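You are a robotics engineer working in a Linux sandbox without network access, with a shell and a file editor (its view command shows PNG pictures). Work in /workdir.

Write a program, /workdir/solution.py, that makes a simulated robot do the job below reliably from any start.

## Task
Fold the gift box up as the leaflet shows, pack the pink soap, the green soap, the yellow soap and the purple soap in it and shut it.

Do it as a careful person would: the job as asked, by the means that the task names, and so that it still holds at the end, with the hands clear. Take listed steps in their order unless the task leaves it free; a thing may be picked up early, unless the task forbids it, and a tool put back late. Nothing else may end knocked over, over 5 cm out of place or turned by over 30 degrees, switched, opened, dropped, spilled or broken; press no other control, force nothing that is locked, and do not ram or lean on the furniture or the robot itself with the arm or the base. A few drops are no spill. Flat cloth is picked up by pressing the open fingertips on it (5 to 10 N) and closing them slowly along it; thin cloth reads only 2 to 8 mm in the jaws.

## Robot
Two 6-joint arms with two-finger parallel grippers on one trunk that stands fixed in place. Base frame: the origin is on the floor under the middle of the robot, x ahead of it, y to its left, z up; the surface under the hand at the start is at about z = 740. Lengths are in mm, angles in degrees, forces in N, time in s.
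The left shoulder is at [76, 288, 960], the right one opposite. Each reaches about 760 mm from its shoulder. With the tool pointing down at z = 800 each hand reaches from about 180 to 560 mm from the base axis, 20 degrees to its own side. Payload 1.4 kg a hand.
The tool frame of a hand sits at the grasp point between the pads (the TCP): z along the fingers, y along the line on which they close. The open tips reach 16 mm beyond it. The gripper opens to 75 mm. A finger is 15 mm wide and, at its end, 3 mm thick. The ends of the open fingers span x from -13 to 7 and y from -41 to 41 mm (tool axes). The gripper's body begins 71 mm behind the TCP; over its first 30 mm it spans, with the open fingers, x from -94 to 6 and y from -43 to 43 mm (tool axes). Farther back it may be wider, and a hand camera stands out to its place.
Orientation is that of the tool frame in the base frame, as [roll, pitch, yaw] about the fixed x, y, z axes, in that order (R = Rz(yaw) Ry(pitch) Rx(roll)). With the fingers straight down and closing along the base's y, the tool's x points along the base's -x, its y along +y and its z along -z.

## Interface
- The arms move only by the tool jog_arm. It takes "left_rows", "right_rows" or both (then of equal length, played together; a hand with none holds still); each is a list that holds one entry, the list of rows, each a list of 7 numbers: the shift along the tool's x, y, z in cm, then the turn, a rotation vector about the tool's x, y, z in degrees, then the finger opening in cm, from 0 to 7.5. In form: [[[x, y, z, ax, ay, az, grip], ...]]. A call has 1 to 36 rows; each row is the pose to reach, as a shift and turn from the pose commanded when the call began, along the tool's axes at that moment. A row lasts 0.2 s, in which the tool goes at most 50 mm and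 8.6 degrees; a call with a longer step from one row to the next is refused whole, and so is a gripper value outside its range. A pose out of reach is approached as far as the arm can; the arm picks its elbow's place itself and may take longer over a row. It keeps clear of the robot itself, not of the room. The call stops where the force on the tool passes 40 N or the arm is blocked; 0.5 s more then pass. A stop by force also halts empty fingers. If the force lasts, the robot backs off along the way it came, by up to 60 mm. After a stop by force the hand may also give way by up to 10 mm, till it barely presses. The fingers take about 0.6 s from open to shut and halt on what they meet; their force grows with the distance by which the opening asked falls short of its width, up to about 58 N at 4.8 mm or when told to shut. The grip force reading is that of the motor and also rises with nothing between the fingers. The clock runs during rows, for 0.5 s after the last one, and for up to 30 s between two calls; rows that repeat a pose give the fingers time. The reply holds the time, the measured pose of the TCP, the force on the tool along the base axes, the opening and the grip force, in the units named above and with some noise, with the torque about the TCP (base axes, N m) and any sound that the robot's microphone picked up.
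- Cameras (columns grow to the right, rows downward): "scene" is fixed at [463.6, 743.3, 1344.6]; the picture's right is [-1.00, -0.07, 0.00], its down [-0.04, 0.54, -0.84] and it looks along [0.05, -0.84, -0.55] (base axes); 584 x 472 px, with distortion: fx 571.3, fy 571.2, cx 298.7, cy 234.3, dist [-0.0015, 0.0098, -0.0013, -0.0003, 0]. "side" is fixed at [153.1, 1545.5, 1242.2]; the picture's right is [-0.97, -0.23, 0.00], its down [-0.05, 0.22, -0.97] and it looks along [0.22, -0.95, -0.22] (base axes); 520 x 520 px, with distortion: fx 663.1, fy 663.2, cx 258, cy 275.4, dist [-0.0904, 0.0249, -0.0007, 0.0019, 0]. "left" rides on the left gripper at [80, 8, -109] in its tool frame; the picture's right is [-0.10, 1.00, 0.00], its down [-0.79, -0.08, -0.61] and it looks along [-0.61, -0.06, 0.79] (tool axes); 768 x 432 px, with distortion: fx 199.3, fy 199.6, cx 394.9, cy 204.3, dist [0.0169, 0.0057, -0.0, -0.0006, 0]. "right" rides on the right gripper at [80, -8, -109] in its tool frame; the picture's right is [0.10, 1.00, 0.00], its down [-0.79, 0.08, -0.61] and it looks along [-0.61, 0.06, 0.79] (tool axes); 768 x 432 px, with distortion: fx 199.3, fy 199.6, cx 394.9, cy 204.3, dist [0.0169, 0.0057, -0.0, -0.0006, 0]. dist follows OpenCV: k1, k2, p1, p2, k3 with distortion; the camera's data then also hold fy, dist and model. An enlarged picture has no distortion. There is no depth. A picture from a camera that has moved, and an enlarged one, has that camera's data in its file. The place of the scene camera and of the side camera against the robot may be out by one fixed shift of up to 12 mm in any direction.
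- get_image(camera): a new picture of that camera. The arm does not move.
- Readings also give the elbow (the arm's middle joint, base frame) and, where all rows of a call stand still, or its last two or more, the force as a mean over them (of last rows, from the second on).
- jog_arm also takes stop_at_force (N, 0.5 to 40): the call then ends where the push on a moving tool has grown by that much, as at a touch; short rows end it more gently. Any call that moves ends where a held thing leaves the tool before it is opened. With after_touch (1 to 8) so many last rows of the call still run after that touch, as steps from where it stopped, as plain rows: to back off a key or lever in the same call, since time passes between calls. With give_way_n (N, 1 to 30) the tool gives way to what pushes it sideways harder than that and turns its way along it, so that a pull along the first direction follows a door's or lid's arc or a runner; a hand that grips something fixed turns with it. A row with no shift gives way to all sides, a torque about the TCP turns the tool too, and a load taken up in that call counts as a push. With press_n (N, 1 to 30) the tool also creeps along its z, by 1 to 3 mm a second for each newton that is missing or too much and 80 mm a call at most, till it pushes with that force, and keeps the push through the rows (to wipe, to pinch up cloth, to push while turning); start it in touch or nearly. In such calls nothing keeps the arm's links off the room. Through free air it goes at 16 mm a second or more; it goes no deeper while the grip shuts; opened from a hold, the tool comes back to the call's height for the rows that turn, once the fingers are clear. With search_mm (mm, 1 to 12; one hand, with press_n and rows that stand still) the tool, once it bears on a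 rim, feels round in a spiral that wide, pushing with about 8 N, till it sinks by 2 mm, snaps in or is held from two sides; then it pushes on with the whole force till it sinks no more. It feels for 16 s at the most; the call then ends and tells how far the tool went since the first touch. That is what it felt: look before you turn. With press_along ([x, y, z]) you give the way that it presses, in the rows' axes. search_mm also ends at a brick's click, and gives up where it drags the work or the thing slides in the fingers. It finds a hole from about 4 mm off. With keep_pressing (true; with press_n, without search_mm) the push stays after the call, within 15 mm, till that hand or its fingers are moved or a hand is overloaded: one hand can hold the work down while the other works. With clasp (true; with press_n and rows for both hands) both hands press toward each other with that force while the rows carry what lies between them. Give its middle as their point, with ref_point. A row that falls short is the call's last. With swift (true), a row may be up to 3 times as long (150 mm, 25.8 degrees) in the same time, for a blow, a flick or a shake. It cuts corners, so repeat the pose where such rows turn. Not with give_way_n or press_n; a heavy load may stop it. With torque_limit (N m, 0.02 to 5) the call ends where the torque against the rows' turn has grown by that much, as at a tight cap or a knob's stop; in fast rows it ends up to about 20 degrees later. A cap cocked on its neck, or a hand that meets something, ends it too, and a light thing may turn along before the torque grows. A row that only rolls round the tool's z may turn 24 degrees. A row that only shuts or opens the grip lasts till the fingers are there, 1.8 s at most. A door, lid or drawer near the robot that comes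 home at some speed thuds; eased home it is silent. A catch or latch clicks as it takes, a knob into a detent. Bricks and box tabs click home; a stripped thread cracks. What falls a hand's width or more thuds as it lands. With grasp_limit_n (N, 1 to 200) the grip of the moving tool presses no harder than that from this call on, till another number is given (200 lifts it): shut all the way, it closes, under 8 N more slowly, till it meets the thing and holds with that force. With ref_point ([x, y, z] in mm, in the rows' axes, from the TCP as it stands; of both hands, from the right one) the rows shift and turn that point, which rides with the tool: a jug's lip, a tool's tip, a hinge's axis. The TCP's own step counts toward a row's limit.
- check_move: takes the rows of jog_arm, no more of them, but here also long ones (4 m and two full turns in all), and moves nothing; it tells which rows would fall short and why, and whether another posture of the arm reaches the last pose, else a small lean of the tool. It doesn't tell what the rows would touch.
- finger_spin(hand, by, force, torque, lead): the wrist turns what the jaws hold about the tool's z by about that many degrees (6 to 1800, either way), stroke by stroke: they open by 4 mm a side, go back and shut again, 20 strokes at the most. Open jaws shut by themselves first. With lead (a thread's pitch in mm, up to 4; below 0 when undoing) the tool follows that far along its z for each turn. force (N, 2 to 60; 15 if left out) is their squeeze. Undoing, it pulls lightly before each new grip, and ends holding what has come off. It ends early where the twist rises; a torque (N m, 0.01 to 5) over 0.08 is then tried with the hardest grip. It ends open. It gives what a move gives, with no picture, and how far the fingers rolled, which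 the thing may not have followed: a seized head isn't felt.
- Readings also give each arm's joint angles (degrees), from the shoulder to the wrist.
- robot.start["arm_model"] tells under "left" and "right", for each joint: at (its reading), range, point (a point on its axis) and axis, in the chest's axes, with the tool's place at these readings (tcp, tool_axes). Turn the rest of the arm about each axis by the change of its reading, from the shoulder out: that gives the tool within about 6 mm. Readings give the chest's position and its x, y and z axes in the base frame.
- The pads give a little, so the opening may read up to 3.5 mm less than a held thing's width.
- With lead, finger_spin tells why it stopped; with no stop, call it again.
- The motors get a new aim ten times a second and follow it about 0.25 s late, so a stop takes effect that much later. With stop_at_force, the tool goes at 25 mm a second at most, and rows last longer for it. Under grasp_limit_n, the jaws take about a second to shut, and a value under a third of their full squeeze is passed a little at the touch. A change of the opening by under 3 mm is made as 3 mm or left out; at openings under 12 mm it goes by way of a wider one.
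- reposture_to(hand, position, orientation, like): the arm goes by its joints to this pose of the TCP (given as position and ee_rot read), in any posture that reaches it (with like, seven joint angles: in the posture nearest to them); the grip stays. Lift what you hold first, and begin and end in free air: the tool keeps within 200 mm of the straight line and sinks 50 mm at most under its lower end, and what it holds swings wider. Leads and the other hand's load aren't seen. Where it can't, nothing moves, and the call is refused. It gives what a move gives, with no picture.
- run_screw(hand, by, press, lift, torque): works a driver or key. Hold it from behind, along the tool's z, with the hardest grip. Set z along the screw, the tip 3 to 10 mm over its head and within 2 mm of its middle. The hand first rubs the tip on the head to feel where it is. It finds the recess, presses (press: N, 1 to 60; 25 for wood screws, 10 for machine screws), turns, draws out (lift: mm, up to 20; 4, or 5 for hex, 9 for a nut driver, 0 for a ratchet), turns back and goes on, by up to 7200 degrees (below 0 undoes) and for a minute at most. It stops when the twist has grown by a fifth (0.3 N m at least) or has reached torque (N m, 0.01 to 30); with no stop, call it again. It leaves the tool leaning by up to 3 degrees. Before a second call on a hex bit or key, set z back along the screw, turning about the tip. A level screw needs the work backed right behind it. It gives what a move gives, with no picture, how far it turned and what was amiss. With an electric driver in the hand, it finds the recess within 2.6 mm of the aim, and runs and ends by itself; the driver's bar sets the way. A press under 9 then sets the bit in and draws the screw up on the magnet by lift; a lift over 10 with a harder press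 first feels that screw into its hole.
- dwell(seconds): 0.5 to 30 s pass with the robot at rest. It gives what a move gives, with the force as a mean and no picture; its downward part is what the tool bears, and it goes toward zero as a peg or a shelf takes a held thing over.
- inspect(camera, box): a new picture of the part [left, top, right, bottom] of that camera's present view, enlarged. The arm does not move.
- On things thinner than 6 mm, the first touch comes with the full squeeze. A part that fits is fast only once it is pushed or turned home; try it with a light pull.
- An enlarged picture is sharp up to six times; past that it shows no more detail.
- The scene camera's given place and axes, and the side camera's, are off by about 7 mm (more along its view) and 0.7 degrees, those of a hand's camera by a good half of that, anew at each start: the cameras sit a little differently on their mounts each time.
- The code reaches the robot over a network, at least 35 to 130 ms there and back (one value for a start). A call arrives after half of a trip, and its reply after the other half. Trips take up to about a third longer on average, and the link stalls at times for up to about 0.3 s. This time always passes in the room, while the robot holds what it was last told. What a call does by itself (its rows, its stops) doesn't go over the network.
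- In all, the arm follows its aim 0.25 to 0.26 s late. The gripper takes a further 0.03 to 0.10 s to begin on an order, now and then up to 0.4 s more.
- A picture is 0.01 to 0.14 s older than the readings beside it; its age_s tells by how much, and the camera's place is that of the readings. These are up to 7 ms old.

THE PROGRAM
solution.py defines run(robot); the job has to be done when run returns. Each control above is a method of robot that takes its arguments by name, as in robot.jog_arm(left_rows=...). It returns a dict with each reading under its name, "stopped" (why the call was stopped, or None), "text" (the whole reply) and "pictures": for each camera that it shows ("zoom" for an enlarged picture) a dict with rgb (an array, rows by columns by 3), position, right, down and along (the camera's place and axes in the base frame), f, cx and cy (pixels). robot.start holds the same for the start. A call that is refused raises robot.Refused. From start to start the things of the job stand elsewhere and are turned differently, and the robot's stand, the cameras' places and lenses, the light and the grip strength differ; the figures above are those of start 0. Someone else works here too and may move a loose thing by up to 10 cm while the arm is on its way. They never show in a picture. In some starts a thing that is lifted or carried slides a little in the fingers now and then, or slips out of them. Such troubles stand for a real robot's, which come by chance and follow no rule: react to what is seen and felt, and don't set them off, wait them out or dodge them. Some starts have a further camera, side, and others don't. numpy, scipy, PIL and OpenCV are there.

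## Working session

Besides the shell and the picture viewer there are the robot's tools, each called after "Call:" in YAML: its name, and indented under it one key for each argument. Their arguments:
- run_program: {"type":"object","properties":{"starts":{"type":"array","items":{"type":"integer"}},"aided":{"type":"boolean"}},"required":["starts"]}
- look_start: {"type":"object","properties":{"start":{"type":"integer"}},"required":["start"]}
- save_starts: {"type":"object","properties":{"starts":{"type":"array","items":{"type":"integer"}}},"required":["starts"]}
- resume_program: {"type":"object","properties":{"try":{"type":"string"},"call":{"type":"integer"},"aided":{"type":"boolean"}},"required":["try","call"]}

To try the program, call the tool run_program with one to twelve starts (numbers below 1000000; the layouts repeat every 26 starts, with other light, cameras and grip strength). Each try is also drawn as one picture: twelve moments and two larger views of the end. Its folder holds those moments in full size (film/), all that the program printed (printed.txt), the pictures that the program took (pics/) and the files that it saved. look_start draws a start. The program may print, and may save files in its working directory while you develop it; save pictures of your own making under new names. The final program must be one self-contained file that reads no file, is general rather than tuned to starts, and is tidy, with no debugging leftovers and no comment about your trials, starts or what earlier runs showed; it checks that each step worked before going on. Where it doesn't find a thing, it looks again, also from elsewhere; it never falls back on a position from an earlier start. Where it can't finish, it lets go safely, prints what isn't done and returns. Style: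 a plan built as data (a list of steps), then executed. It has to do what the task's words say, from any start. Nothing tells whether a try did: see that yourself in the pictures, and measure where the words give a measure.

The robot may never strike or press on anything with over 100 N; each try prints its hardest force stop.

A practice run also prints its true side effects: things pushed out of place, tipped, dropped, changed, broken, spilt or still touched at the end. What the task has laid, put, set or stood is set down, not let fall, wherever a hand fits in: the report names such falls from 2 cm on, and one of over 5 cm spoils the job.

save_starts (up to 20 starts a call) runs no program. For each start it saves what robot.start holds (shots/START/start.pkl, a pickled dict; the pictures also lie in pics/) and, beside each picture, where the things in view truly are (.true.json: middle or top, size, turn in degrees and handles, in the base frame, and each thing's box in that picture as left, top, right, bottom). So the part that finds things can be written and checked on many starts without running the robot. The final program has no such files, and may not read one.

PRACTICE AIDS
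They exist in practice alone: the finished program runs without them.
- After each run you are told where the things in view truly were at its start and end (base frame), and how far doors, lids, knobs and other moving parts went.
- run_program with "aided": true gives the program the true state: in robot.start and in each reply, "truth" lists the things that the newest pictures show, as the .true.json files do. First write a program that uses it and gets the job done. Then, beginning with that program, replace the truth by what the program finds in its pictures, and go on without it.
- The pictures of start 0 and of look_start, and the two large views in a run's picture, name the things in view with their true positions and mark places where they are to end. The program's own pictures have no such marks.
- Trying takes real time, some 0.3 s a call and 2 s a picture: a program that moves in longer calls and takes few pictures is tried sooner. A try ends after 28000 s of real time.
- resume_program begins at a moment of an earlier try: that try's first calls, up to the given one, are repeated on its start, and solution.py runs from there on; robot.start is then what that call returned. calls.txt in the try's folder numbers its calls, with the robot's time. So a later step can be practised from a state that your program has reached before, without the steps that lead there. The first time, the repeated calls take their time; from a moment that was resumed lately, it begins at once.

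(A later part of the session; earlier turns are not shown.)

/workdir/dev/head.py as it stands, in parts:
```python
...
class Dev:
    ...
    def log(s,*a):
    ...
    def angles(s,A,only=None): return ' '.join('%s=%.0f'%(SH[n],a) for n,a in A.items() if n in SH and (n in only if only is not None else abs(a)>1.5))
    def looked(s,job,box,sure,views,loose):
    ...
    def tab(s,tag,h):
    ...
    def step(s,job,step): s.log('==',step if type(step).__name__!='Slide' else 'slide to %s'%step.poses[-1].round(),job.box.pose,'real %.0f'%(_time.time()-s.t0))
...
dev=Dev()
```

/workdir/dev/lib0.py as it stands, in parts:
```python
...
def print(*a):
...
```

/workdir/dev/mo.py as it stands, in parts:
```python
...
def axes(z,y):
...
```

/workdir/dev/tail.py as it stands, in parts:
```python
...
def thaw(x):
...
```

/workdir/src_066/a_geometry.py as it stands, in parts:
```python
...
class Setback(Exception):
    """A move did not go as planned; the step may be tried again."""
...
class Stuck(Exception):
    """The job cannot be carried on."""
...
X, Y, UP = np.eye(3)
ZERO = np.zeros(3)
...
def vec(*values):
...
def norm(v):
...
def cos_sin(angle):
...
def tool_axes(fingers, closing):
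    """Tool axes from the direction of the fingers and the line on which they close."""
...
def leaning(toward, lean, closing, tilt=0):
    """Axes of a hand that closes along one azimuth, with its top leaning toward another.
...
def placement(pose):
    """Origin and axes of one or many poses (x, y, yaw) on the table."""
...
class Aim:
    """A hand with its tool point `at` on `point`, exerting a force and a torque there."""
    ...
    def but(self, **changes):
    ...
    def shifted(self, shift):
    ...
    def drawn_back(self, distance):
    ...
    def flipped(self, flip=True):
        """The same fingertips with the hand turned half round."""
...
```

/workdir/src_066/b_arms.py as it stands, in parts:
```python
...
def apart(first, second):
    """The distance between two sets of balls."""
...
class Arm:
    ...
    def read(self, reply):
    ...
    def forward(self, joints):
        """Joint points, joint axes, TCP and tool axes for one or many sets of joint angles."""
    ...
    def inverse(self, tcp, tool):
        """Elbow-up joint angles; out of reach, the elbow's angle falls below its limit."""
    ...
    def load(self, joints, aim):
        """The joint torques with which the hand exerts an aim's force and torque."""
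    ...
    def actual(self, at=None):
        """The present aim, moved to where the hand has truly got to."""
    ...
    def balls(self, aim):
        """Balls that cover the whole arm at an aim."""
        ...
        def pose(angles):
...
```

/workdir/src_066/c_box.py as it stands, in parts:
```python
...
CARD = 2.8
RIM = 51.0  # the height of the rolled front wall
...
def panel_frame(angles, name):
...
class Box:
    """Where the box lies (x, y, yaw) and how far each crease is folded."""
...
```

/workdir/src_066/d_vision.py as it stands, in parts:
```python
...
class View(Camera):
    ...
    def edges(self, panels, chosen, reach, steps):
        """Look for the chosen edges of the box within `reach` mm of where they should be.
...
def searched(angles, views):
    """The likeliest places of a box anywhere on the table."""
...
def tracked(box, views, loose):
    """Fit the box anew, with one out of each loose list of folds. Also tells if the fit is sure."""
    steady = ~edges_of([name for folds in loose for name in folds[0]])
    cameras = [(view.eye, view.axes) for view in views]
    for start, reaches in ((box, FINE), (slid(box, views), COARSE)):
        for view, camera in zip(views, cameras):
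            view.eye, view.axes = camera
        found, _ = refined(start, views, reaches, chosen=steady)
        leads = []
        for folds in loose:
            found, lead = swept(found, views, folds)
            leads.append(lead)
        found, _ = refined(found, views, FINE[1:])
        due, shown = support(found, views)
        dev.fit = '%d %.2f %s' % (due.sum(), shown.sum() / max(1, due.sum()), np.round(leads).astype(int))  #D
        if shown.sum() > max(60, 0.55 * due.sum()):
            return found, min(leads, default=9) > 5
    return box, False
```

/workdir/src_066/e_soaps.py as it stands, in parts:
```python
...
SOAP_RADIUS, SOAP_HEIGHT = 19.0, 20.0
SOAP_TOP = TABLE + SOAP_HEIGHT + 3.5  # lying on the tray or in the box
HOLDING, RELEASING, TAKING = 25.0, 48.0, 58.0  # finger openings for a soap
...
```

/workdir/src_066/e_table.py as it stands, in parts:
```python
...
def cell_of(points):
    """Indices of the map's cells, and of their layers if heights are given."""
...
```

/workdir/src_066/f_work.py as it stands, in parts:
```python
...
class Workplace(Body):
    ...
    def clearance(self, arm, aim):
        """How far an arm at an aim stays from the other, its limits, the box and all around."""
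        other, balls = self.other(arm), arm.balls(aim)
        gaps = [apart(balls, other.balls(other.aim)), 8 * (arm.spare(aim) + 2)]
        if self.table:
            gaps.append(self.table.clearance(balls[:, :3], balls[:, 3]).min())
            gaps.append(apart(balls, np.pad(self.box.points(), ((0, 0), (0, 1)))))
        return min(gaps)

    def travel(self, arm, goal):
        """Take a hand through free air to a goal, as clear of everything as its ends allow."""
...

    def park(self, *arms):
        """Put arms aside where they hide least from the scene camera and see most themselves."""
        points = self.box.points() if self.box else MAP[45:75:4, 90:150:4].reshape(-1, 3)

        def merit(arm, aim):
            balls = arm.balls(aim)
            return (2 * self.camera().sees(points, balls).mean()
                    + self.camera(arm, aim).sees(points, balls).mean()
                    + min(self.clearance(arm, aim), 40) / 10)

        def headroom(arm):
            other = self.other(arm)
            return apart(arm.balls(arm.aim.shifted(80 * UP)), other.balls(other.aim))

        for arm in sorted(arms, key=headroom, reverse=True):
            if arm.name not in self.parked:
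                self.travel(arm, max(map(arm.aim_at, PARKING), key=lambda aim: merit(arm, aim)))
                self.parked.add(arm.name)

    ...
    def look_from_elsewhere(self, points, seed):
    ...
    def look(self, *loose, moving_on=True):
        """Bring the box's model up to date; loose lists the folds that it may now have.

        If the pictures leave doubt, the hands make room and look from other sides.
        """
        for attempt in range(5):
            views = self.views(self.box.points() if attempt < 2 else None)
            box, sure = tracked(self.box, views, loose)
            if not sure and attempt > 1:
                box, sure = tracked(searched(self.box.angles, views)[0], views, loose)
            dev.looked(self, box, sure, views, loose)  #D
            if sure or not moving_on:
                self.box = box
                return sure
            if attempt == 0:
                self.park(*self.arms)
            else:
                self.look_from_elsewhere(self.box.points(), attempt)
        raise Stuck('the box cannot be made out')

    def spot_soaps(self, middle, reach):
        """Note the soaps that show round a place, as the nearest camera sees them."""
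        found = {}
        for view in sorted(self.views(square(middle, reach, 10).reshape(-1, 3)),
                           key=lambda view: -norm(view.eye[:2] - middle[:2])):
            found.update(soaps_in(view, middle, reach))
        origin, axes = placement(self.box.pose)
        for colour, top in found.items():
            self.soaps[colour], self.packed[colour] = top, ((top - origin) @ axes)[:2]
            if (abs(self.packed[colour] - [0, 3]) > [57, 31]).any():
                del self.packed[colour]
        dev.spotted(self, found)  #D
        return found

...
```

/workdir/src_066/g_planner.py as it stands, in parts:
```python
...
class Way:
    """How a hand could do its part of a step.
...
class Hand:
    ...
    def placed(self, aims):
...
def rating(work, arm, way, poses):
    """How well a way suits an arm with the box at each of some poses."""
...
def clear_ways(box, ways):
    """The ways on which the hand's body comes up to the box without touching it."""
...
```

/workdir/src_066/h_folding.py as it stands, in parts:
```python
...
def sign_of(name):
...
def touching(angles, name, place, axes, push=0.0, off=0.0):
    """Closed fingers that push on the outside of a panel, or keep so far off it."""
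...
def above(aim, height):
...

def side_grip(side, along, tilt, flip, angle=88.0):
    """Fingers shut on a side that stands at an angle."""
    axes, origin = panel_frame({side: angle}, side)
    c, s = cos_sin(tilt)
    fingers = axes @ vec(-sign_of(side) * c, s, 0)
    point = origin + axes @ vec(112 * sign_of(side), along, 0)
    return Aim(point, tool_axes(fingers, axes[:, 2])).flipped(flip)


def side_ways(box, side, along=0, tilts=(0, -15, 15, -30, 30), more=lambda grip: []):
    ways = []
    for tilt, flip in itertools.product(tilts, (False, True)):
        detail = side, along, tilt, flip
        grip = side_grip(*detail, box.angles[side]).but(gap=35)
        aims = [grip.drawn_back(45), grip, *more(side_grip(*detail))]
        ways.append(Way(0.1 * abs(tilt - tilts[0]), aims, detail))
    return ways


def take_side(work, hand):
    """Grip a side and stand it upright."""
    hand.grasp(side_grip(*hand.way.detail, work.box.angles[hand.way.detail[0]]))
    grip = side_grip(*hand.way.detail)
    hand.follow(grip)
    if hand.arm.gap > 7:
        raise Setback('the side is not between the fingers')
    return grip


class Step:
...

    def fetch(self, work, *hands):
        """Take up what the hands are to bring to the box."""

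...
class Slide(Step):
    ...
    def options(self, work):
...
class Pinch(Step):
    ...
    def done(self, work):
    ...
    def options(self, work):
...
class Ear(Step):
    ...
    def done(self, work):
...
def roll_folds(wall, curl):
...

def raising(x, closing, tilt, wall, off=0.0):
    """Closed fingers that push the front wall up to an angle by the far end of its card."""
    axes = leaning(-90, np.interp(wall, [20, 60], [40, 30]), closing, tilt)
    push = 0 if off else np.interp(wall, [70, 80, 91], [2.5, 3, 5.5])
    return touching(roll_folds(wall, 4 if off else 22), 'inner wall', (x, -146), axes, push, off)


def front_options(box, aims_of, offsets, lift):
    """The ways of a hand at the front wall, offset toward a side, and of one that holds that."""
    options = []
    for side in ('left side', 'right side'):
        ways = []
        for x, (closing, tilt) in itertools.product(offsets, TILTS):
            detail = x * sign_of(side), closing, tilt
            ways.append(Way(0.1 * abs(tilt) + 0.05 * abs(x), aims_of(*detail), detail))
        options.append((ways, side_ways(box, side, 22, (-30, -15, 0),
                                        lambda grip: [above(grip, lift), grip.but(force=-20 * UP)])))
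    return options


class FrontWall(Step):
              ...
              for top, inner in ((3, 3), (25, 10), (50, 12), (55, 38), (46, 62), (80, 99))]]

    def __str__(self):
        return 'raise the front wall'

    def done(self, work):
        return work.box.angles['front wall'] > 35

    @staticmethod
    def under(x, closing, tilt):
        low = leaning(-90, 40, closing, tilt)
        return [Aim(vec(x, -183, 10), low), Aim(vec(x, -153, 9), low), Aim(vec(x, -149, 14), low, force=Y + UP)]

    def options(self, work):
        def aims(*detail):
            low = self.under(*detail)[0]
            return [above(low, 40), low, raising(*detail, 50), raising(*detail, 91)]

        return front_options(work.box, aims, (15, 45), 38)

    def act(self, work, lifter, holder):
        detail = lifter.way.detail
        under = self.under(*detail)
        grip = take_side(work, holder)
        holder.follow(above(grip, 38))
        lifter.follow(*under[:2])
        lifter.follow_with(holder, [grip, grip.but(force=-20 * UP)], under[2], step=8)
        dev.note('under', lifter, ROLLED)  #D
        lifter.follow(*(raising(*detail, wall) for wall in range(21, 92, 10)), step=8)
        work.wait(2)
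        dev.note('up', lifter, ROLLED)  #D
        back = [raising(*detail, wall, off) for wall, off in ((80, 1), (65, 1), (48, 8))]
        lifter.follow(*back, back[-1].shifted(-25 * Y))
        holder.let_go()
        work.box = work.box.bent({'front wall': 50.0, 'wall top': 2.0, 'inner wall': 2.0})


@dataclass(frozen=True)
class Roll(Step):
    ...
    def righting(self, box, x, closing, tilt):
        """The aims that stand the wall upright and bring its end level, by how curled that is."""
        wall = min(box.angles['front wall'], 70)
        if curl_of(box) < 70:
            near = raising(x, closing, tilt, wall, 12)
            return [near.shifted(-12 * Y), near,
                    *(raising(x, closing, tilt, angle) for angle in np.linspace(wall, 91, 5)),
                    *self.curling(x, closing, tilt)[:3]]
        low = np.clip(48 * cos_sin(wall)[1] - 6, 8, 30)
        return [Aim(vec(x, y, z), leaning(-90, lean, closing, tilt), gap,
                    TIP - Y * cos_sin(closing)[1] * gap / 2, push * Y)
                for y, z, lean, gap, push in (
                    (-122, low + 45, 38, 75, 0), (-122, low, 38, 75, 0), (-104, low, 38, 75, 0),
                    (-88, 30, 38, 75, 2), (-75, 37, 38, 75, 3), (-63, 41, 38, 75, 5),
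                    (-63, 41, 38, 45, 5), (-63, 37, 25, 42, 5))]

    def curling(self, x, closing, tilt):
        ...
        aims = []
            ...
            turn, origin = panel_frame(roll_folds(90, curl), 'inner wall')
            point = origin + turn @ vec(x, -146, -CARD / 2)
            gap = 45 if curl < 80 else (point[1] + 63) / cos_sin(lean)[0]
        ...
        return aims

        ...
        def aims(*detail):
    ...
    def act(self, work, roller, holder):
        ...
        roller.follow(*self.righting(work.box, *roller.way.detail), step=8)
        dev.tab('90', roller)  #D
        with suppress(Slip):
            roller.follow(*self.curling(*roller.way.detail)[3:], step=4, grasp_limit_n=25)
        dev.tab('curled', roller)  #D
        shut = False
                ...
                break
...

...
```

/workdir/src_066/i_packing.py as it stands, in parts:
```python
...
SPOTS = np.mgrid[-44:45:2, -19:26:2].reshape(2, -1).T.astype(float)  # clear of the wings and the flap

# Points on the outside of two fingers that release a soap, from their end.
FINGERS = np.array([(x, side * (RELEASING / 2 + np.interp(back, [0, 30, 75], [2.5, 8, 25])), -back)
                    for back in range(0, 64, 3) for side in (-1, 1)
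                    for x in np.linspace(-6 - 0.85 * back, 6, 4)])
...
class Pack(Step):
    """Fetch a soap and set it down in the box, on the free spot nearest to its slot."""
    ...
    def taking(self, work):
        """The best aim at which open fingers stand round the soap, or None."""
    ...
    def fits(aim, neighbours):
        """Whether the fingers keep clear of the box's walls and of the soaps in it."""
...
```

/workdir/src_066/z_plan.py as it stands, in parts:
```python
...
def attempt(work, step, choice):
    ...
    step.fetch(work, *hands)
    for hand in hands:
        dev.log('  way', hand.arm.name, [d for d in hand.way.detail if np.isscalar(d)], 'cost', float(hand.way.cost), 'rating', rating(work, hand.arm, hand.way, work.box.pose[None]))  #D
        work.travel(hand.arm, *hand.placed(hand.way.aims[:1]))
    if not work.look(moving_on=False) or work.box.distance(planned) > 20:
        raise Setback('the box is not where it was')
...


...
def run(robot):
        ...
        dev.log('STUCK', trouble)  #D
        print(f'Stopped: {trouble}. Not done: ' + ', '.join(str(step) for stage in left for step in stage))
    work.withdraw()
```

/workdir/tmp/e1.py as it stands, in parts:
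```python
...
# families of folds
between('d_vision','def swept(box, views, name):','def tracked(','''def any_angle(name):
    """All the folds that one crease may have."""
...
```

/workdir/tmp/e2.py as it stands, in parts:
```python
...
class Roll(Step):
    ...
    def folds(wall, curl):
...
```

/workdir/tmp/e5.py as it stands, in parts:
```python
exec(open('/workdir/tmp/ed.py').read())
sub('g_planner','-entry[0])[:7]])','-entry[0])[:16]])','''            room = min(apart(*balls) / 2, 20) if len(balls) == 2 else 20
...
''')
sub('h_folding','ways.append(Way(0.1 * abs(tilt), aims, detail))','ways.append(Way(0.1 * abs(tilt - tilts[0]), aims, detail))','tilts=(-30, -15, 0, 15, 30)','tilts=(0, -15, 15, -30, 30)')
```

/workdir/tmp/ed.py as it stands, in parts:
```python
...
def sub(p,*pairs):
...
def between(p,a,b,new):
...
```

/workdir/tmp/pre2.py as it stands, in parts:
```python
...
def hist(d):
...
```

```bash
cd /workdir && cat > tmp/mk.py <<'E'
exec(open('/workdir/tmp/pre2.py').read())
import zlib
exec(open('/workdir/dev/tail.py').read().split('def marker')[0])
def mark(run,start,k): return thaw(pickle.loads(zlib.decompress(open(f'/workdir/runs/{run}_start{start}/mark_{k}.pkl','rb').read()))['work'])
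E
cat > tmp/t39.py <<'E'
exec(open('/workdir/tmp/mk.py').read())
w=mark('066',39,8);w.box=Box(vec(393,125,169.7),w.box.angles)
w.packed={'pink':vec(-36,-13),'green':vec(-10,28),'yellow':vec(17,-16)}
o,B=placement(w.box.pose)
w.soaps={c:vec(*(o+B@vec(*p,0))[:2],SOAP_TOP) for c,p in w.packed.items()};w.soaps['purple']=vec(506,-247,SOAP_TOP)
s=Pack('purple',(40,23));t=s.taking(w);print('taking',t and np.degrees(np.arccos(-t.axes[2,2])))
op=s.options(w);print([len(x[0]) for x in op]);
for ways, in op:
    print([(x.detail[0].point,round(x.cost,1)) for x in ways][:4]);print(len(clear_ways(w.box,ways)))
    print([rating(w,w.arms[1],x,w.box.pose[None])[0] for x in clear_ways(w.box,ways)])
print(w.table.height[cell_of(vec(506,-247))], w.table.height[60:75,42:62].astype(int))
E
python3 tmp/t39.py; grep -n "spotted" runs/066_start39/log.txt | grep pu | head -3
```

```text
taking 21.0
[0]
[]
0
[]
24.0 [[24 24 24 24 24 36 36  0  0  0  0  0  0  0  0  0  0  0  0  0]
 [24 24 24 24 24 36 36  0  0  0  0 24 24 24  0  0  0  0  0  0]
 [24 24 24 24 24 36 36  0  0 24 24 24 24 24 24  0  0  0  0  0]
 [24 24 24 24 24 24 24  0 24 24 24 24 24 24 24  0  0  0  0  0]
 [24 24 24 24 24 24 24  0 24 24 24 24 24 24 24 24  0  0  0  0]
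 [24 24 24 24 24 24 24  0 24 24 24 24 24 24 24 24  0  0  0  0]
 [24 24 24 24 24 24 24  0 24 24 24 24 24 24 24 24 24  0  0  0]
 [24 24 24 24 24 24 24  0 24 24 24 24 24 24 24 24 24  0  0  0]
 [24 24 24 24 24 24 24  0 24 24 24 24 24 24 24 24 24  0  0  0]
 [24 24 24 24 24 24 24  0 24 24 24 24 24 24 24 24 24 24  0  0]
 [24 36 36 36 24 24 24  0 24 24 24 24 24 24 24 24 24 24  0  0]
 [36 36 36 36 36 24 24  0 24 24 24 24 24 24 24 24 24 24 24  0]
 [24 24 24 24 24 24 24  0 24 24 24 24 24 24 24 24 24 24 24 24]
 [24 24 24 24 24 24 24  0 24 24 24 24 24 24 24 24 24 24 24 24]
 [24 24 24 24 24 24 24 24 24 24 24 24 24 24 24 24 24 24 24 24]]
265:1048     spotted gr [ 631. -192.] pu [ 506. -248.] ye [ 567. -217.]
327:1275     spotted pu [ 506. -247.]
330:1275     spotted pu [ 506. -247.]
```

```bash
cd /workdir && grep -n -B8 -A22 "would meet" runs/066_start24/log.txt | grep -v settled | sed 's/  */ /g; s/np.float64//g' | cut -c1-230 | head -60; grep -l "would meet" runs/06[1-6]*/log.txt
```

```text
75- 345 down l lag [-2 -2 0] F [-1 -0 -20] g 74.9 tip [84 2 1] z [-2 1 -57] 
76- 352 held l lag [-2 -3 -3] F [1 1 -19] g 27.7 tip [59 3 12] z [27 0 -51] s+=138 
77- 356 look [89, 90, 91] 972 0.89 [145] [430. 191.9 123. ] s+=78 err [-14. -2.1 -0. ] 
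78- 359 MARK 1 s+=78 s-=78
79- 359 == fold the left front ear in [430. 191.9 123. ] real 588
80- 362 way left [] cost 3.7 rating [12.]
81- 367 way right [] cost 1.2 rating [3.8]
82: 373 TEXT right hand out of reach, approached as far as the arm can: row 24 (row 24: the arm would meet the other arm; short by 8.0 mm and 1.0 degrees)
83- 373 SETBACK the arm stopped (out of reach)
84: 380 TEXT left hand out of reach, approached as far as the arm can: row 1 (row 1: the arm would meet the other arm; short by 4.0 mm and 1.0 degrees)
85: 381 TEXT right hand out of reach, approached as far as the arm can: row 1 (row 1: the arm would meet the other arm; short by 32.0 mm and 0.0 degrees)
86: 382 TEXT left hand out of reach, approached as far as the arm can: row 1 (row 1: the arm would meet the other arm; short by 15.0 mm and 0.0 degrees)
87: 384 TEXT right hand out of reach, approached as far as the arm can: row 1 (row 1: the arm would meet the other arm; short by 38.0 mm and 0.0 degrees)
88- 384 look [92, 93, 94] 967 0.92 [41] [431.2 190.9 122.9] fe-=-0 err [-12.8 -3.1 -0.1] 
89- 384 == fold the right front ear in [431.2 190.9 122.9] real 615
90: 387 TEXT left hand out of reach, approached as far as the arm can: row 1 (row 1: the arm would meet the other arm; short by 12.0 mm and 0.0 degrees)
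91- 387 SETBACK the arm stopped (out of reach)
92- 403 look [95, 96, 97] 969 0.94 [38] [430.6 191.2 123. ] fe+=-0 err [-13.4 -2.8 -0. ] 
93- 403 == fold the right front ear in [430.6 191.2 123. ] real 635
94- 403 way left [] cost 0.4 rating [12.]
95- 409 way right [] cost 0.0 rating [9.2]
96- 415 look [98, 99, 100] 762 0.89 [] [430. 191.5 122.9] err [-14. -2.5 -0.1] 
99- 434 swept l lag [-1 4 -0] F [1 2 0] g 0.0 tip [69 -29 35] z [-0 11 -56] s+=67 fe+=145 
100- 442 nudged l lag [1 -0 -2] F [-8 -6 -1] g 0.0 tip [96 -25 42] z [-0 12 -56] s+=92 fe+=83 
101- 457 look [101, 102, 103] 993 0.92 [47] [430.6 191.3 123. ] fe+=82 err [-13.4 -2.7 -0. ] 
102- 457 == fold the left back ear in [430.6 191.3 123. ] real 707
103- 457 way left [] cost 0.0 rating [12.]
104- 466 way right [] cost 3.3 rating [12.]
105- 470 look [104, 105, 106] 898 0.91 [] [429.9 191.8 122.9] err [-14.1 -2.2 -0.1] 
108- 490 swept r lag [-5 -0 -5] F [-0 -4 -1] g 0.0 tip [-65 22 41] z [17 -16 -52] s-=77 be-=155 
109- 499 nudged r lag [-1 1 -3] F [4 1 1] g 0.0 tip [-91 24 42] z [17 -17 -52] s-=92 be-=88 
110- 516 look [107, 108, 109] 994 0.93 [36] [430.4 191.6 123. ] be-=89 err [-13.6 -2.4 -0. ] 
111- 516 route to [410.4 131.6 13. ] holds 1 suits 2.7 of 1389 refused 0
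112- 516 == slide to [410. 132. 13.] [430.4 191.6 123. ] real 797
runs/061_start1/log.txt
runs/061_start22/log.txt
runs/065_start27/log.txt
runs/066_start24/log.txt
```

```bash
cd /workdir && grep -h "would meet" runs/06[1-6]*/log.txt | sed 's/  */ /g' | cut -c1-170; cat > tmp/t24.py <<'E'
exec(open('/workdir/tmp/mk.py').read())
w=mark('066',24,1)
for run in ['066_start24','065_start27','061_start1','061_start22']:
  print(run)
  for h in hist('/workdir/runs/'+run):
    if 'would meet' in h['r']['text']:
        B=[a.balls(Aim(*a.forward(x['joints'])[2:],h['r'][a.name+'_finger_gap'],ZERO)) for a,x in zip(w.arms,h['arms'])]
        D=norm(B[0][:,None,:3]-B[1][None,:,:3])-B[0][:,None,3]-B[1][None,:,3];i,j=np.unravel_index(D.argmin(),D.shape)
        print(h['r']['clock'],D.min().round(),i,j,B[0][i],B[1][j],[x['joints'].round() for x in h['arms']])
# smallest gaps seen without complaint
o=[]
for d in glob.glob('/workdir/runs/06[56]_start*'):
  for h in hist(d):
    if 'would meet' not in h['r']['text']:
        B=[a.balls(Aim(*a.forward(a.inverse(*x['command']))[2:],h['r'][a.name+'_finger_gap'],ZERO)) for a,x in zip(w.arms,h['arms'])]
        D=norm(B[0][:,None,:3]-B[1][None,:,:3])-B[0][:,None,3]-B[1][None,:,3];i,j=np.unravel_index(D.argmin(),D.shape)
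        o.append((D.min().round(),int(i),int(j),d[-11:],h['r']['clock'],D[:15].min().round(),D[:,:15].min().round()))
for x in sorted(o,key=lambda x:min(x[-2:]))[:25]: print(x)
E
python3 tmp/t24.py | sed 's/np.float64//g'
```

```text
 709 TEXT right hand out of reach, approached as far as the arm can: row 2 (row 2: the arm would meet the other arm; short by 30.0 mm and 0.0 degrees)
 714 TEXT right hand out of reach, approached as far as the arm can: row 2 (row 2: the arm would meet the other arm; short by 9.0 mm and 0.0 degrees)
 717 TEXT left hand out of reach, approached as far as the arm can: row 2 (row 2: the arm would meet the robot's body; short by 8.0 mm and 2.0 degrees)
 730 TEXT left hand out of reach, approached as far as the arm can: row 15 (row 15: the arm would meet the robot's body; short by 19.0 mm and 0.0 degrees)
 731 TEXT left hand out of reach, approached as far as the arm can: row 1 (row 1: the arm would meet the robot's body; short by 3.0 mm and 1.0 degrees)
 732 TEXT left hand out of reach, approached as far as the arm can: row 1 (row 1: the arm would meet the robot's body; short by 4.0 mm and 1.0 degrees)
 750 TEXT left hand out of reach, approached as far as the arm can: row 1 (row 1: the arm would meet the robot's body; short by 20.0 mm and 4.0 degrees)
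 771 TEXT left hand out of reach, approached as far as the arm can: row 1 (row 1: the arm would meet the robot's body; short by 18.0 mm and 4.0 degrees)
 792 TEXT left hand out of reach, approached as far as the arm can: row 2 (row 2: the arm would meet the robot's body; short by 23.0 mm and 5.0 degrees)
 814 TEXT left hand out of reach, approached as far as the arm can: row 1 (row 1: the arm would meet the robot's body; short by 12.0 mm and 3.0 degrees)
1088 TEXT left hand out of reach, approached as far as the arm can: row 2 (row 2: the arm would meet the other arm; short by 13.0 mm and 0.0 degrees)
1089 TEXT right hand out of reach, approached as far as the arm can: row 1 (row 1: the arm would meet the other arm; short by 6.0 mm and 2.0 degrees)
1090 TEXT left hand out of reach, approached as far as the arm can: row 1 (row 1: the arm would meet the other arm; short by 41.0 mm and 0.0 degrees)
 373 TEXT right hand out of reach, approached as far as the arm can: row 24 (row 24: the arm would meet the other arm; short by 8.0 mm and 1.0 degrees)
 380 TEXT left hand out of reach, approached as far as the arm can: row 1 (row 1: the arm would meet the other arm; short by 4.0 mm and 1.0 degrees)
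 381 TEXT right hand out of reach, approached as far as the arm can: row 1 (row 1: the arm would meet the other arm; short by 32.0 mm and 0.0 degrees)
 382 TEXT left hand out of reach, approached as far as the arm can: row 1 (row 1: the arm would meet the other arm; short by 15.0 mm and 0.0 degrees)
 384 TEXT right hand out of reach, approached as far as the arm can: row 1 (row 1: the arm would meet the other arm; short by 38.0 mm and 0.0 degrees)
 387 TEXT left hand out of reach, approached as far as the arm can: row 1 (row 1: the arm would meet the other arm; short by 12.0 mm and 0.0 degrees)
066_start24
372.6 -1.0 8 14 [ 396.2  221.3 1065.2   48. ] [ 370.3  141.7 1029.4   44. ] [array([13., 66., 39., 64., 98., 92.]), array([ 55.,  48.,  68.,  48.,  87., -56.])]
380.0 -1.0 8 14 [ 389.6  220.  1088.6   48. ] [ 367.8  132.8 1071.7   44. ] [array([14., 63., 34., 72., 97., 92.]), array([ 55.,  44.,  66.,  55.,  86., -57.])]
381.2 -1.0 8 14 [ 389.7  219.9 1088.6   48. ] [ 367.9  132.8 1071.8   44. ] [array([14., 63., 34., 72., 97., 92.]), array([ 55.,  44.,  66.,  55.,  86., -57.])]
382.4 -1.0 8 14 [ 389.7  219.9 1088.6   48. ] [ 367.9  132.8 1071.9   44. ] [array([14., 63., 34., 73., 97., 92.]), array([ 55.,  44.,  66.,  55.,  86., -57.])]
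383.6 -1.0 8 14 [ 389.7  219.8 1088.5   48. ] [ 367.9  132.8 1071.9   44. ] [array([14., 63., 34., 73., 97., 92.]), array([ 55.,  44.,  66.,  55.,  86., -57.])]
386.7 -0.0 8 14 [ 388.8  219.9 1091.3   48. ] [ 368.   132.8 1072.1   44. ] [array([14., 63., 33., 73., 97., 92.]), array([ 55.,  44.,  66.,  55.,  86., -57.])]
065_start27
1087.9 -3.0 33 14 [436.8  85.7 933.4  30. ] [375.6  77.2 969.2  44. ] [array([ 13.,  33., 109.,  33.,  75., 111.]), array([50., 43., 90., 37., 94., 42.])]
1088.7 -3.0 33 14 [436.6  85.7 933.2  30. ] [375.5  77.8 969.2  44. ] [array([ 13.,  33., 109.,  33.,  75., 111.]), array([50., 43., 90., 37., 94., 42.])]
1090.0 -3.0 33 14 [436.7  85.7 933.2  30. ] [375.7  77.7 969.4  44. ] [array([ 13.,  33., 109.,  33.,  75., 111.]), array([50., 43., 90., 37., 94., 42.])]
061_start1
708.8 -10.0 8 14 [ 353.7  219.9 1106.3   48. ] [ 317.5  191.7 1037.9   44. ] [array([ 15.,  50.,  69.,  51.,  67., -73.]), array([ 62.,  52.,  57.,  57.,  91., -29.])]
714.5 -14.0 8 14 [ 346.8  235.4 1132.7   48. ] [ 312.6  185.9 1082.5   44. ] [array([ 13.,  46.,  64.,  60.,  67., -75.]), array([ 63.,  49.,  53.,  65.,  91., -30.])]
061_start22
717.3 516.0 0 0 [ 79.4 304.7 960.   48. ] [  78.5 -307.6  960.    48. ] [array([-13.,  15., 149.,  14.,  88., -98.]), array([-22.,   9.,  93.,  65.,  89., -45.])]
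729.8 516.0 0 0 [ 79.5 304.5 960.   48. ] [  78.5 -307.6  960.    48. ] [array([-13.,   8., 151.,  30.,  83., -95.]), array([-22.,   9.,  93.,  65.,  89., -45.])]
730.7 516.0 0 0 [ 79.5 304.5 960.   48. ] [  78.5 -307.6  960.    48. ] [array([-13.,   8., 151.,  30.,  83., -95.]), array([-22.,   9.,  93.,  65.,  89., -45.])]
731.8 516.0 0 0 [ 79.5 304.5 960.   48. ] [  78.5 -307.6  960.    48. ] [array([-13.,   8., 151.,  30.,  83., -95.]), array([-22.,   9.,  93.,  65.,  89., -45.])]
749.8 516.0 0 0 [ 79.6 304.1 960.   48. ] [  78.5 -307.7  960.    48. ] [array([-12.,  12., 152.,  13.,  88., -94.]), array([-23.,   9.,  93.,  65.,  89., -45.])]
771.1 515.0 0 0 [ 79.7 303.7 960.   48. ] [  78.5 -307.7  960.    48. ] [array([-11.,  12., 153.,  12.,  89., -92.]), array([-23.,   9.,  93.,  65.,  89., -46.])]
792.4 515.0 0 0 [ 79.7 303.6 960.   48. ] [  78.5 -307.7  960.    48. ] [array([-10.,  13., 152.,  12.,  89., -92.]), array([-23.,   9.,  93.,  65.,  89., -46.])]
813.7 515.0 0 0 [ 79.7 303.6 960.   48. ] [  78.5 -307.7  960.    48. ] [array([-10.,  12., 153.,  12.,  89., -91.]), array([-22.,   9.,  93.,  65.,  89., -45.])]
((-7.0), 33, 14, '065_start27', 852.4, (72.0), (-7.0))
((-5.0), 33, 14, '065_start27', 851.4, (73.0), (-5.0))
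((-4.0), 33, 14, '065_start27', 850.6, (70.0), (-4.0))
((-2.0), 4, 14, '065_start37', 422.3, (-2.0), (-2.0))
((-2.0), 8, 14, '066_start24', 373.3, (-2.0), (-2.0))
((-2.0), 8, 14, '066_start24', 374.7, (-2.0), (-2.0))
((-2.0), 8, 14, '066_start24', 378.8, (-2.0), (-2.0))
((-1.0), 11, 14, '066_start35', 709.2, (-1.0), (-1.0))
((1.0), 8, 14, '066_start24', 387.5, (1.0), (1.0))
((1.0), 8, 14, '066_start24', 388.5, (1.0), (1.0))
((4.0), 8, 14, '066_start24', 389.7, (4.0), (4.0))
((4.0), 8, 14, '066_start24', 390.4, (4.0), (4.0))
((5.0), 8, 14, '066_start24', 391.6, (5.0), (5.0))
((5.0), 8, 14, '066_start24', 392.5, (5.0), (5.0))
((6.0), 11, 14, '066_start35', 699.5, (6.0), (6.0))
((8.0), 8, 14, '066_start24', 375.9, (8.0), (8.0))
((9.0), 5, 14, '065_start39', 362.8, (9.0), (9.0))
((10.0), 8, 14, '066_start24', 376.7, (10.0), (10.0))
((10.0), 33, 14, '065_start27', 1086.0, (48.0), (10.0))
((10.0), 33, 14, '065_start27', 1087.0, (49.0), (10.0))
((11.0), 33, 14, '065_start43', 734.5, (99.0), (11.0))
((11.0), 33, 14, '065_start43', 735.9, (101.0), (11.0))
((12.0), 25, 14, '066_start35', 706.4, (45.0), (12.0))
((13.0), 8, 14, '066_start24', 377.8, (13.0), (13.0))
((13.0), 5, 14, '065_start39', 361.8, (13.0), (13.0))
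```

```bash
cd /workdir && cat > tmp/lead.py <<'E'
import glob,re,pickle,sys,numpy as np
rows=[]
for d in sorted(glob.glob('/workdir/runs/%s_start*'%sys.argv[1])):
    L=[l for l in open(d+'/log.txt') if re.match(r' *\d+ +(look|UNSURE) ',l)]
    f=open(d+'/looks.pkl','rb');K=[]
    while 1:
        try:K.append(pickle.load(f))
        except EOFError:break
    for l,k in zip(L,K):
        m=re.search(r'\] (\d+) ([\d.]+) \[([ \d-]*)\]',l)
        if not m or not m.group(3).strip(): continue
        lead=min(map(int,m.group(3).split()));A=k['after'][1]
        err=max([abs(A[n]-k['A'][n]) for n in k['loose'] if n in k['A'] and n not in('wall top','inner wall')] or [-1])
        rows.append((lead,round(err),d[-11:],l.split()[0],l.split()[1],k['loose'][0],m.group(2)))
rows.sort();print(len(rows))
for r in rows:
    if r[0]<16 or r[1]>6: print(*r)
E
python3 tmp/lead.py '06[56]'
```

```text
Traceback (most recent call last):
  File "/workdir/tmp/lead.py", line 5, in <module>
    f=open(d+'/looks.pkl','rb');K=[]
FileNotFoundError: [Errno 2] No such file or directory: '/workdir/runs/065_start24/looks.pkl'
```

```bash
cd /workdir && sed -i "s|^    L=\[l for|    if not glob.glob(d+'/looks.pkl'): continue\n    L=[l for|" tmp/lead.py && python3 tmp/lead.py '06[56]'
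```

```text
427
0 -1 066_start48 707 UNSURE front wall 0.77
0 0 065_start48 829 UNSURE front wall 0.76
1 -1 066_start48 707 UNSURE front wall 0.77
2 -1 065_start35 653 UNSURE front wall 0.74
2 0 065_start48 829 UNSURE front wall 0.76
2 1 065_start31 884 UNSURE front wall 0.81
2 31 065_start27 2123 UNSURE back wall 0.39
3 -1 065_start35 653 UNSURE front wall 0.76
3 -1 065_start39 1435 UNSURE back wall 0.56
3 1 065_start31 884 UNSURE front wall 0.81
3 1 065_start37 812 UNSURE front wall 0.85
3 1 066_start39 772 UNSURE front wall 0.74
3 1 066_start39 772 UNSURE front wall 0.74
4 9 066_start26 849 UNSURE left wing 0.77
5 -1 065_start35 1157 look front wall 0.81
5 -1 066_start48 658 UNSURE front wall 0.79
5 1 065_start31 1010 look front wall 0.91
5 12 065_start37 812 UNSURE front wall 0.63
6 -1 065_start31 712 look front wall 0.85
6 -1 065_start37 1056 look front wall 0.85
6 1 066_start39 798 look front wall 0.80
6 2 066_start43 737 look front wall 0.75
7 -1 065_start31 899 look front wall 0.79
7 -1 066_start39 718 look front wall 0.72
7 -1 066_start48 658 look front wall 0.79
9 -1 065_start39 1213 UNSURE back wall 0.50
9 -1 066_start48 852 look front wall 0.84
10 -1 065_start39 1213 UNSURE back wall 0.50
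10 -1 066_start43 718 look front wall 0.68
10 0 065_start42 956 look right wing 0.91
10 0 065_start48 841 look front wall 0.82
10 1 065_start27 1363 look left wing 0.84
10 1 066_start24 952 look right wing 0.87
11 1 065_start31 961 look front wall 0.87
12 -1 065_start35 1100 look front wall 0.80
12 -1 065_start48 381 look left front ear 0.89
12 -1 066_start24 703 look front wall 0.80
12 -1 066_start48 939 look front wall 0.83
12 0 065_start27 2006 look back wall 0.58
12 0 065_start39 910 look right wing 0.84
13 -1 065_start39 1435 look back wall 0.60
13 -1 066_start24 774 look front wall 0.86
13 -1 066_start35 667 look front wall 0.77
13 -1 066_start48 390 look left front ear 0.90
13 26 065_start37 822 look front wall 0.56
14 -1 065_start42 1505 UNSURE back wall 0.42
14 -1 066_start48 1071 look front wall 0.81
14 1 065_start27 1341 look left wing 0.86
14 2 066_start26 857 look left wing 0.84
15 -1 065_start31 775 look front wall 0.84
15 1 066_start39 1000 look flap 0.92
15 31 065_start27 2123 UNSURE back wall 0.47
19 61 065_start42 1516 look back wall 0.58
24 17 065_start27 2262 look back wall 0.59
28 11 065_start27 2204 look back wall 0.57
29 50 065_start39 1121 look back wall 0.66
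32 56 065_start27 2070 look back wall 0.65
48 10 065_start39 1302 look back wall 0.73
49 27 065_start27 1940 look back wall 0.60
84 9 065_start27 2168 look back wall 0.58
85 26 065_start43 1264 look back wall 0.64
93 23 065_start43 1189 look back wall 0.65
95 35 065_start42 1611 look back wall 0.72
108 49 065_start39 1161 look back wall 0.63
125 10 065_start43 1264 look back wall 0.68
132 18 065_start42 1311 look back wall 0.78
142 36 065_start42 1448 look back wall 0.74
147 18 065_start42 1348 look back wall 0.74
156 8 065_start27 2134 look back wall 0.73
156 27 065_start42 1410 look back wall 0.75
171 38 065_start42 1548 look back wall 0.69
181 31 065_start42 1099 look back wall 0.67
186 33 065_start27 1884 look back wall 0.76
188 16 065_start43 1127 look back wall 0.68
189 14 065_start39 1223 look back wall 0.73
212 16 065_start43 1060 look back wall 0.70
220 31 065_start27 1706 look back wall 0.79
242 28 065_start27 1625 look back wall 0.78
250 11 065_start27 1625 look back wall 0.83
260 24 065_start27 1556 look back wall 0.77
```

```bash
cd /workdir && cat tmp/ed.py
cat > tmp/e.py <<'E'
exec(open('/workdir/tmp/ed.py').read())
between('h_folding','def side_grip(','def take_side(','''def side_grip(side, along, tilt, flip, angle=88.0):
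    """Fingers shut on a side that stands at an angle, as deep as the ears let their slanted edges."""
    axes, origin = panel_frame({side: angle}, side)
    c, s = cos_sin(tilt)
    aim = Aim(ZERO, tool_axes(axes @ vec(-sign_of(side) * c, s, 0), axes[:, 2])).flipped(flip)
    toward = -np.sign(aim.axes[1, 0])
    out = max(112, 136 - (50 - toward * along) * np.tan(np.radians(49 + toward * tilt)))
    return aim.shifted(origin + axes @ vec(out * sign_of(side), along, 0))


def side_ways(box, side, places=(0,), tilts=(0, -15, 15, -30, 30), more=lambda grip: []):
    ways = []
    for detail in itertools.product([side], places, tilts, (False, True)):
        grip, upright = side_grip(*detail, box.angles[side]).but(gap=35), side_grip(*detail)
        cost = 0.1 * abs(detail[2] - tilts[0]) + 0.25 * (upright.point[2] - 27)
        ways.append(Way(cost, [grip.drawn_back(45), grip, *more(upright)], detail))
    return ways


''')
sub('h_folding','''def raising(x, closing, tilt, wall, off=0.0):
    """Closed fingers that push the front wall up to an angle by the far end of its card."""
    axes = leaning(-90, np.interp(wall, [20, 60], [40, 30]), closing, tilt)
    push = 0 if off else np.interp(wall, [70, 80, 91], [2.5, 3, 5.5])
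    return touching(roll_folds(wall, 4 if off else 22), 'inner wall', (x, -146), axes, push, off)
''','''def raising(x, closing, tilt, wall, off=0.0):
    """Closed fingers that push the front wall up to an angle by the far end of its card."""
    axes = leaning(-90, np.interp(wall, [20, 60], [40, 30]), closing, tilt)
    push = 0 if off else np.interp(wall, [70, 80, 91], [2.5, 3, 5.5])
    return touching(roll_folds(wall, 4 if off else 22), 'inner wall', (x, -144), axes, push, off)
''',"side_ways(box, side, 22, (-30, -15, 0),","side_ways(box, side, (22, 6), (-30, -15, 0),",
'''            near = raising(x, closing, tilt, wall, 12)
            return [near.shifted(-12 * Y), near,
                    *(raising(x, closing, tilt, angle) for angle in np.linspace(wall, 91, 5)),
                    *self.curling(x, closing, tilt)[:3]]
''','''            near = raising(x, closing, tilt, wall, 12)
            pushes = [raising(x, closing, tilt, wall + (91 - wall) * part) for part in np.linspace(0, 1, 5)]
            pushes[:2] = [aim.but(force=aim.force * part) for aim, part in zip(pushes, (0.2, 0.6))]
            curling = self.curling(x, closing, tilt)[:3]
            return [aim.but(gap=curling[0].gap, at=curling[0].at)
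                    for aim in (near.shifted(-12 * Y), near, *pushes)] + curling
''',"point = origin + turn @ vec(x, -146, -CARD / 2)","point = origin + turn @ vec(x, np.interp(curl, [40, 90], [-143, -146]), -CARD / 2)",
'''        dev.tab('90', roller)  #D
''','''        dev.tab('90', roller)  #D
        if norm(roller.arm.actual().point - roller.arm.aim.point) > 22:
            raise Setback('the finger has slipped off the card')
''')
between('i_packing','SPOTS = ','# Points on the outside of two fingers that release','''SPOTS = np.mgrid[-49:50:3, -23:29:3].reshape(2, -1).T.astype(float)  # clear of the wings and the flap

''')
between('i_packing','    @staticmethod\n    def fits','    def fetch','''    @staticmethod
    def room(axes, spots, neighbours):
        """How well fingers that release a soap at each spot keep off the walls and the other soaps."""
        points = FINGERS @ axes.T + UP * (CARD + 5)
        inside, low = (spots[:, None] + points[points[:, 2] < height, :2]
                       for height in (RIM + 3, CARD + SOAP_HEIGHT + 2))
        gaps = [([83, 50] - abs(inside - [0, 2])).min((1, 2))]
        for place in neighbours:
            gaps += [norm(low - place).min(1) - SOAP_RADIUS - 3, norm(spots - place) - 2 * SOAP_RADIUS - 6]
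        return np.minimum(np.min(gaps, axis=0), 0)

    def options(self, work):
        taking = self.taking(work)
        if not taking:
            return []
        held = np.degrees(np.arccos(-taking.axes[2, 2]))
        turns = [(leaning(0, 0, closing, -tilt), abs(tilt - held)) for closing in range(0, 360, 15)
                 for tilt in (28, 20, 12, 4) if abs(tilt - held) < 24]
        rooms = np.array([self.room(axes, SPOTS, work.packed.values()) for axes, _ in turns])
        best = (np.sort(rooms, axis=0)[-6:].mean(0) - 0.1 * norm(SPOTS - self.slot)).argmax()
        ways = []
        for (axes, askew), room in zip(turns, rooms[:, best]):
            aim = Aim(vec(*SPOTS[best], CARD + 5), axes, HOLDING)
            if room > -5:
                ways.append(Way(0.15 * askew - 2 * room, [above(aim, 62), aim.but(gap=RELEASING)],
                                (aim,), self.arm(work)))
        return [(ways,)]

''')
sub('f_work',"gaps = [apart(balls, other.balls(other.aim)), 8","gaps = [apart(balls, other.balls(other.aim)) - 8, 8",
'''        def headroom(arm):
            other = self.other(arm)
            return apart(arm.balls(arm.aim.shifted(80 * UP)), other.balls(other.aim))

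        for arm in sorted(arms, key=headroom, reverse=True):
            if arm.name not in self.parked:
''','''        for arm in self.lower_first({})[::-1]:
            if arm in arms and arm.name not in self.parked:
''','''    def park(self, *arms):
''','''    def lower_first(self, goals):
        """The arms by the room that they have above them, at their goals or where they are."""
        def headroom(arm):
            own, others = (goals.get(each, each.aim) for each in (arm, self.other(arm)))
            return apart(arm.balls(own.shifted(80 * UP)), self.other(arm).balls(others))

        return sorted(self.arms, key=headroom)

    def park(self, *arms):
''')
between('f_work','        for attempt in range(5):\n            views = self.views(self.box.points() if','    def spot_soaps','''        for attempt in range(6):
            views = self.views(self.box.points() if attempt < 3 else None)
            box, lead = tracked(self.box, views, loose)
            if lead < 0 and attempt > 1:
                box, lead = tracked(searched(self.box.angles, views)[0], views, loose)
            sure = lead > max(3, 9 - 2 * attempt)
            dev.looked(self, box, sure, views, loose)  #D
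            if sure or not moving_on:
                self.box = box
                return sure
            if len(self.parked) < 2 and not attempt:
                self.park(*self.arms)
            else:
                self.look_from_elsewhere(self.box.points(), attempt)
        raise Stuck('the box cannot be made out')

''')
sub('d_vision','''    """Fit the box anew, with one out of each loose list of folds. Also tells if the fit is sure."""''','''    """Fit the box anew, with one out of each loose list of folds.

    Also tells by how much these folds beat the others; that is below 0 if nothing fits.
    """''',"return found, min(leads, default=9) > 5\n    return box, False","return found, min(leads, default=np.inf)\n    return box, -1")
sub('z_plan','''    for hand in hands:
        dev.log('  way', hand.arm.name, [d for d in hand.way.detail if np.isscalar(d)], 'cost', float(hand.way.cost), 'rating', rating(work, hand.arm, hand.way, work.box.pose[None]))  #D
        work.travel(hand.arm, *hand.placed(hand.way.aims[:1]))
''','''    [dev.log('  way', hand.arm.name, [d for d in hand.way.detail if np.isscalar(d)], 'cost', float(hand.way.cost), 'rating', rating(work, hand.arm, hand.way, work.box.pose[None])) for hand in hands]  #D
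    goals = {hand.arm: hand.way.aims[0].placed(*hand.frame) for hand in hands}
    for arm in work.lower_first(goals):
        if arm in goals:
            work.travel(arm, goals[arm])
''','''        print(f'Stopped: {trouble}. Not done: ' + ', '.join(str(step) for stage in left for step in stage))
''','''        undone = [str(step) for stage in left for step in stage if not (work.box and step.done(work))]
        print(f'Stopped: {trouble}. Not done:', ', '.join(dict.fromkeys(undone)))
''')
E
python3 tmp/e.py && python3 tmp/t39.py | head -5 | cut -c1-600; cat mockall; cat dev/mock.py | head -60
```

```text
def _p(p): return '/workdir/'+(p if '.' in p else 'src/'+p+'.py')
def sub(p,*pairs):
    p=_p(p);s=open(p).read()
    for a,b in zip(pairs[::2],pairs[1::2]):
        assert s.count(a)>=1,(p,a);s=s.replace(a,b)
    open(p,'w').write(s)
def between(p,a,b,new):
    p=_p(p);s=open(p).read();i=s.index(a);j=s.index(b,i+1) if b else len(s);open(p,'w').write(s[:i]+new+s[j:])
taking 21.0
[21]
[(array([41. , 22. ,  7.8]), np.float64(2.3)), (array([41. , 22. ,  7.8]), np.float64(0.2)), (array([41. , 22. ,  7.8]), np.float64(2.3)), (array([41. , 22. ,  7.8]), np.float64(4.5))]
13
[np.float64(12.0), np.float64(-3.808441328144095), np.float64(12.0), np.float64(-47.233823701522056), np.float64(-59.510587683968254), np.float64(-58.96194606554741), np.float64(-52.35402544312859), np.float64(-51.4931569826677), np.float64(-39.99630446736202), np.float64(-37.80773806139837), np.float64(-35.82380913267724), np.float64(-23.770515773248803), np.float64(-8.465743232429052)]
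#!/bin/bash
cd /workdir; export OMP_NUM_THREADS=1 OPENBLAS_NUM_THREADS=1
L=${@:-$(seq 0 25)}; echo $L | tr ' ' '\n' | xargs -P2 -n1 python3 dev/mock.py > tmp/mock.txt 2>&1
grep -v "^[0-9]* (.*Sh[rl][rl] |" tmp/mock.txt | cut -c1-260; grep "Sh[rl][rl] |" tmp/mock.txt | sort -n | awk '{n=gsub(/>/,">"); printf "%s:%d ", $1, n}'
"""planning dry run with a kinematic robot: python3 dev/mock.py N..."""
exec(open('/workdir/tmp/pre2.py').read())
src=open('/workdir/src/z_plan.py').read();exec(src);ROLLED=LIDDED=()
class D(_D):
    def log(s,*a):
        if VERB and not str(a[0]).startswith('    '): print(*a)
CUR=[""];dev=D();VERB='-v' in sys.argv
def one(n):
    st=pickle.load(open(f'/workdir/shots/{n}/start.pkl','rb'))
    class Rob:
        start=st;rows=0
        def jog_arm(s,**k):
            r=dict(st,stopped=None,text='');s.rows+=max(len(v[0]) for n,v in k.items() if 'rows' in n)+3
            for a in w.arms:
                p,R=a.forward(a.joints_at(a.aim)[0])[2:];r[a.name+'_position']=p;r[a.name+'_ee_rot']=Rotation.from_matrix(R).as_euler('xyz',degrees=True);r[a.name+'_finger_gap']=(a.aim.gap or (8 if is_rolled(w.box) or "Roll" in CUR[0] else 6.5) if a.aim.force[2]>-19 and "Roll" in CUR[0] and abs(((a.aim.point-placement(w.box.pose)[0])@placement(w.box.pose)[1])[0])<60 else a.aim.gap or 6.5) if a.aim.gap<55 else 70
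            s.last=r;return r
        def dwell(s,seconds): return s.last
    w=Workplace(Rob());balls=np.vstack([a.balls(a.aim) for a in w.arms])
    V=[View(st['pictures'][c],*camera_pose(st['pictures'][c]),balls,sl) for c,sl in(('left',(10,3)),('right',(10,3)),('scene',(6,.6)))]
    b,_=refined(Box(vec(*TRUE[n]),FLAT),V,COARSE);w.box=b;w.table=Table(V,b);w.look=lambda *a,**k:True;w.settle=lambda a:None
    w.soaps={c:vec(*t['centre'][:2],SOAP_TOP) for c,t in zip(HUES,[t for t in json.load(open(f'/workdir/shots/{n}/pics/000_right.true.json'))['things'] if t['name']=='soap'])}
    def find(c):
        o,R=placement(w.box.pose);l=((w.soaps[c]-o)@R)[:2]
        if (abs(l)<[57,31]).all(): w.packed[c]=l
    w.find_soap=find;w.holds_soap=lambda a:True
    out=[];t0=time.time()
    try:
        for stage,later in zip(PLAN,PLAN[1:]+[[]]):
            for _ in range(30):
                steps=[s for s in stage if not s.done(w)]
                if not steps: break
                step,choice=next_move(w,steps,later);dev.log(step if type(step) is not Slide else 'slide',w.box.pose,'%.0f'%(time.time()-t0));CUR[0]=type(step).__name__;attempt(w,step,choice)
                if type(step) is Slide: out.append('>%d,%d,%d'%(*w.box.pose[:2],wrapped(w.box.pose[2])));continue
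                if type(step) is Pinch:
                    a=w.box.angles[step.name];w.box=w.box.bent({step.name:a+23 if a<40 else step.rest+5})
                    if a<40 and not step.done(w): continue
                if type(step) is Roll: w.clicks=2;w.box=w.box.bent({'left back ear':78})
                if type(step) is Pack: out.append(step.colour[:2]+'%d,%d'%tuple(w.packed[step.colour]));continue
                out.append(type(step).__name__[:2]+''.join(a.name[0] for a,_ in choice))
            else: raise Stuck('loop')
    except (Setback,Stuck) as e:
        if VERB: import traceback;traceback.print_exc();tb=e.__traceback__;exec('while tb.tb_next: tb=tb.tb_next',globals(),d:={'tb':tb});L=d['tb'].tb_frame.f_locals;print({k:v for k,v in L.items() if k in('free','before','room','part')},[(round(o[0])) for o in L.get('options',[])])
        out.append('FAIL %s: %s'%(steps[0],e))
    print(n,TRUE[n],' '.join(out),'| %.0fs cpu %.0fs robot'%(time.time()-t0,w.robot.rows*.2),flush=True)
for n in sys.argv[1:]:
    if n.isdigit(): one(int(n))
```

```bash
cd /workdir && sed -i 's/w.settle=lambda a:None/w.settle=lambda a:None/' dev/mock.py && time ./mockall
```

```text
0:6 1:5 2:6 3:6 4:6 5:4 6:5 7:6 8:5 9:4 10:4 11:8 12:5 13:9 14:6 15:7 16:7 17:6 18:6 19:6 20:8 21:5 22:6 23:5 24:6 25:6 
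real	8m30.049s
user	15m50.618s
sys	0m39.763s
```

```bash
cd /workdir && grep -c "lower_first" src/f_work.py src/z_plan.py && grep -c "slipped off the card" src/h_folding.py && rm -rf src_067 && cp -r src src_067 && ./build.py && python3 -m py_compile solution.py && echo built; ls runs | tail -3
```

```text
src/f_work.py:2
src/z_plan.py:1
1
built
066_start39
066_start43
066_start48
```

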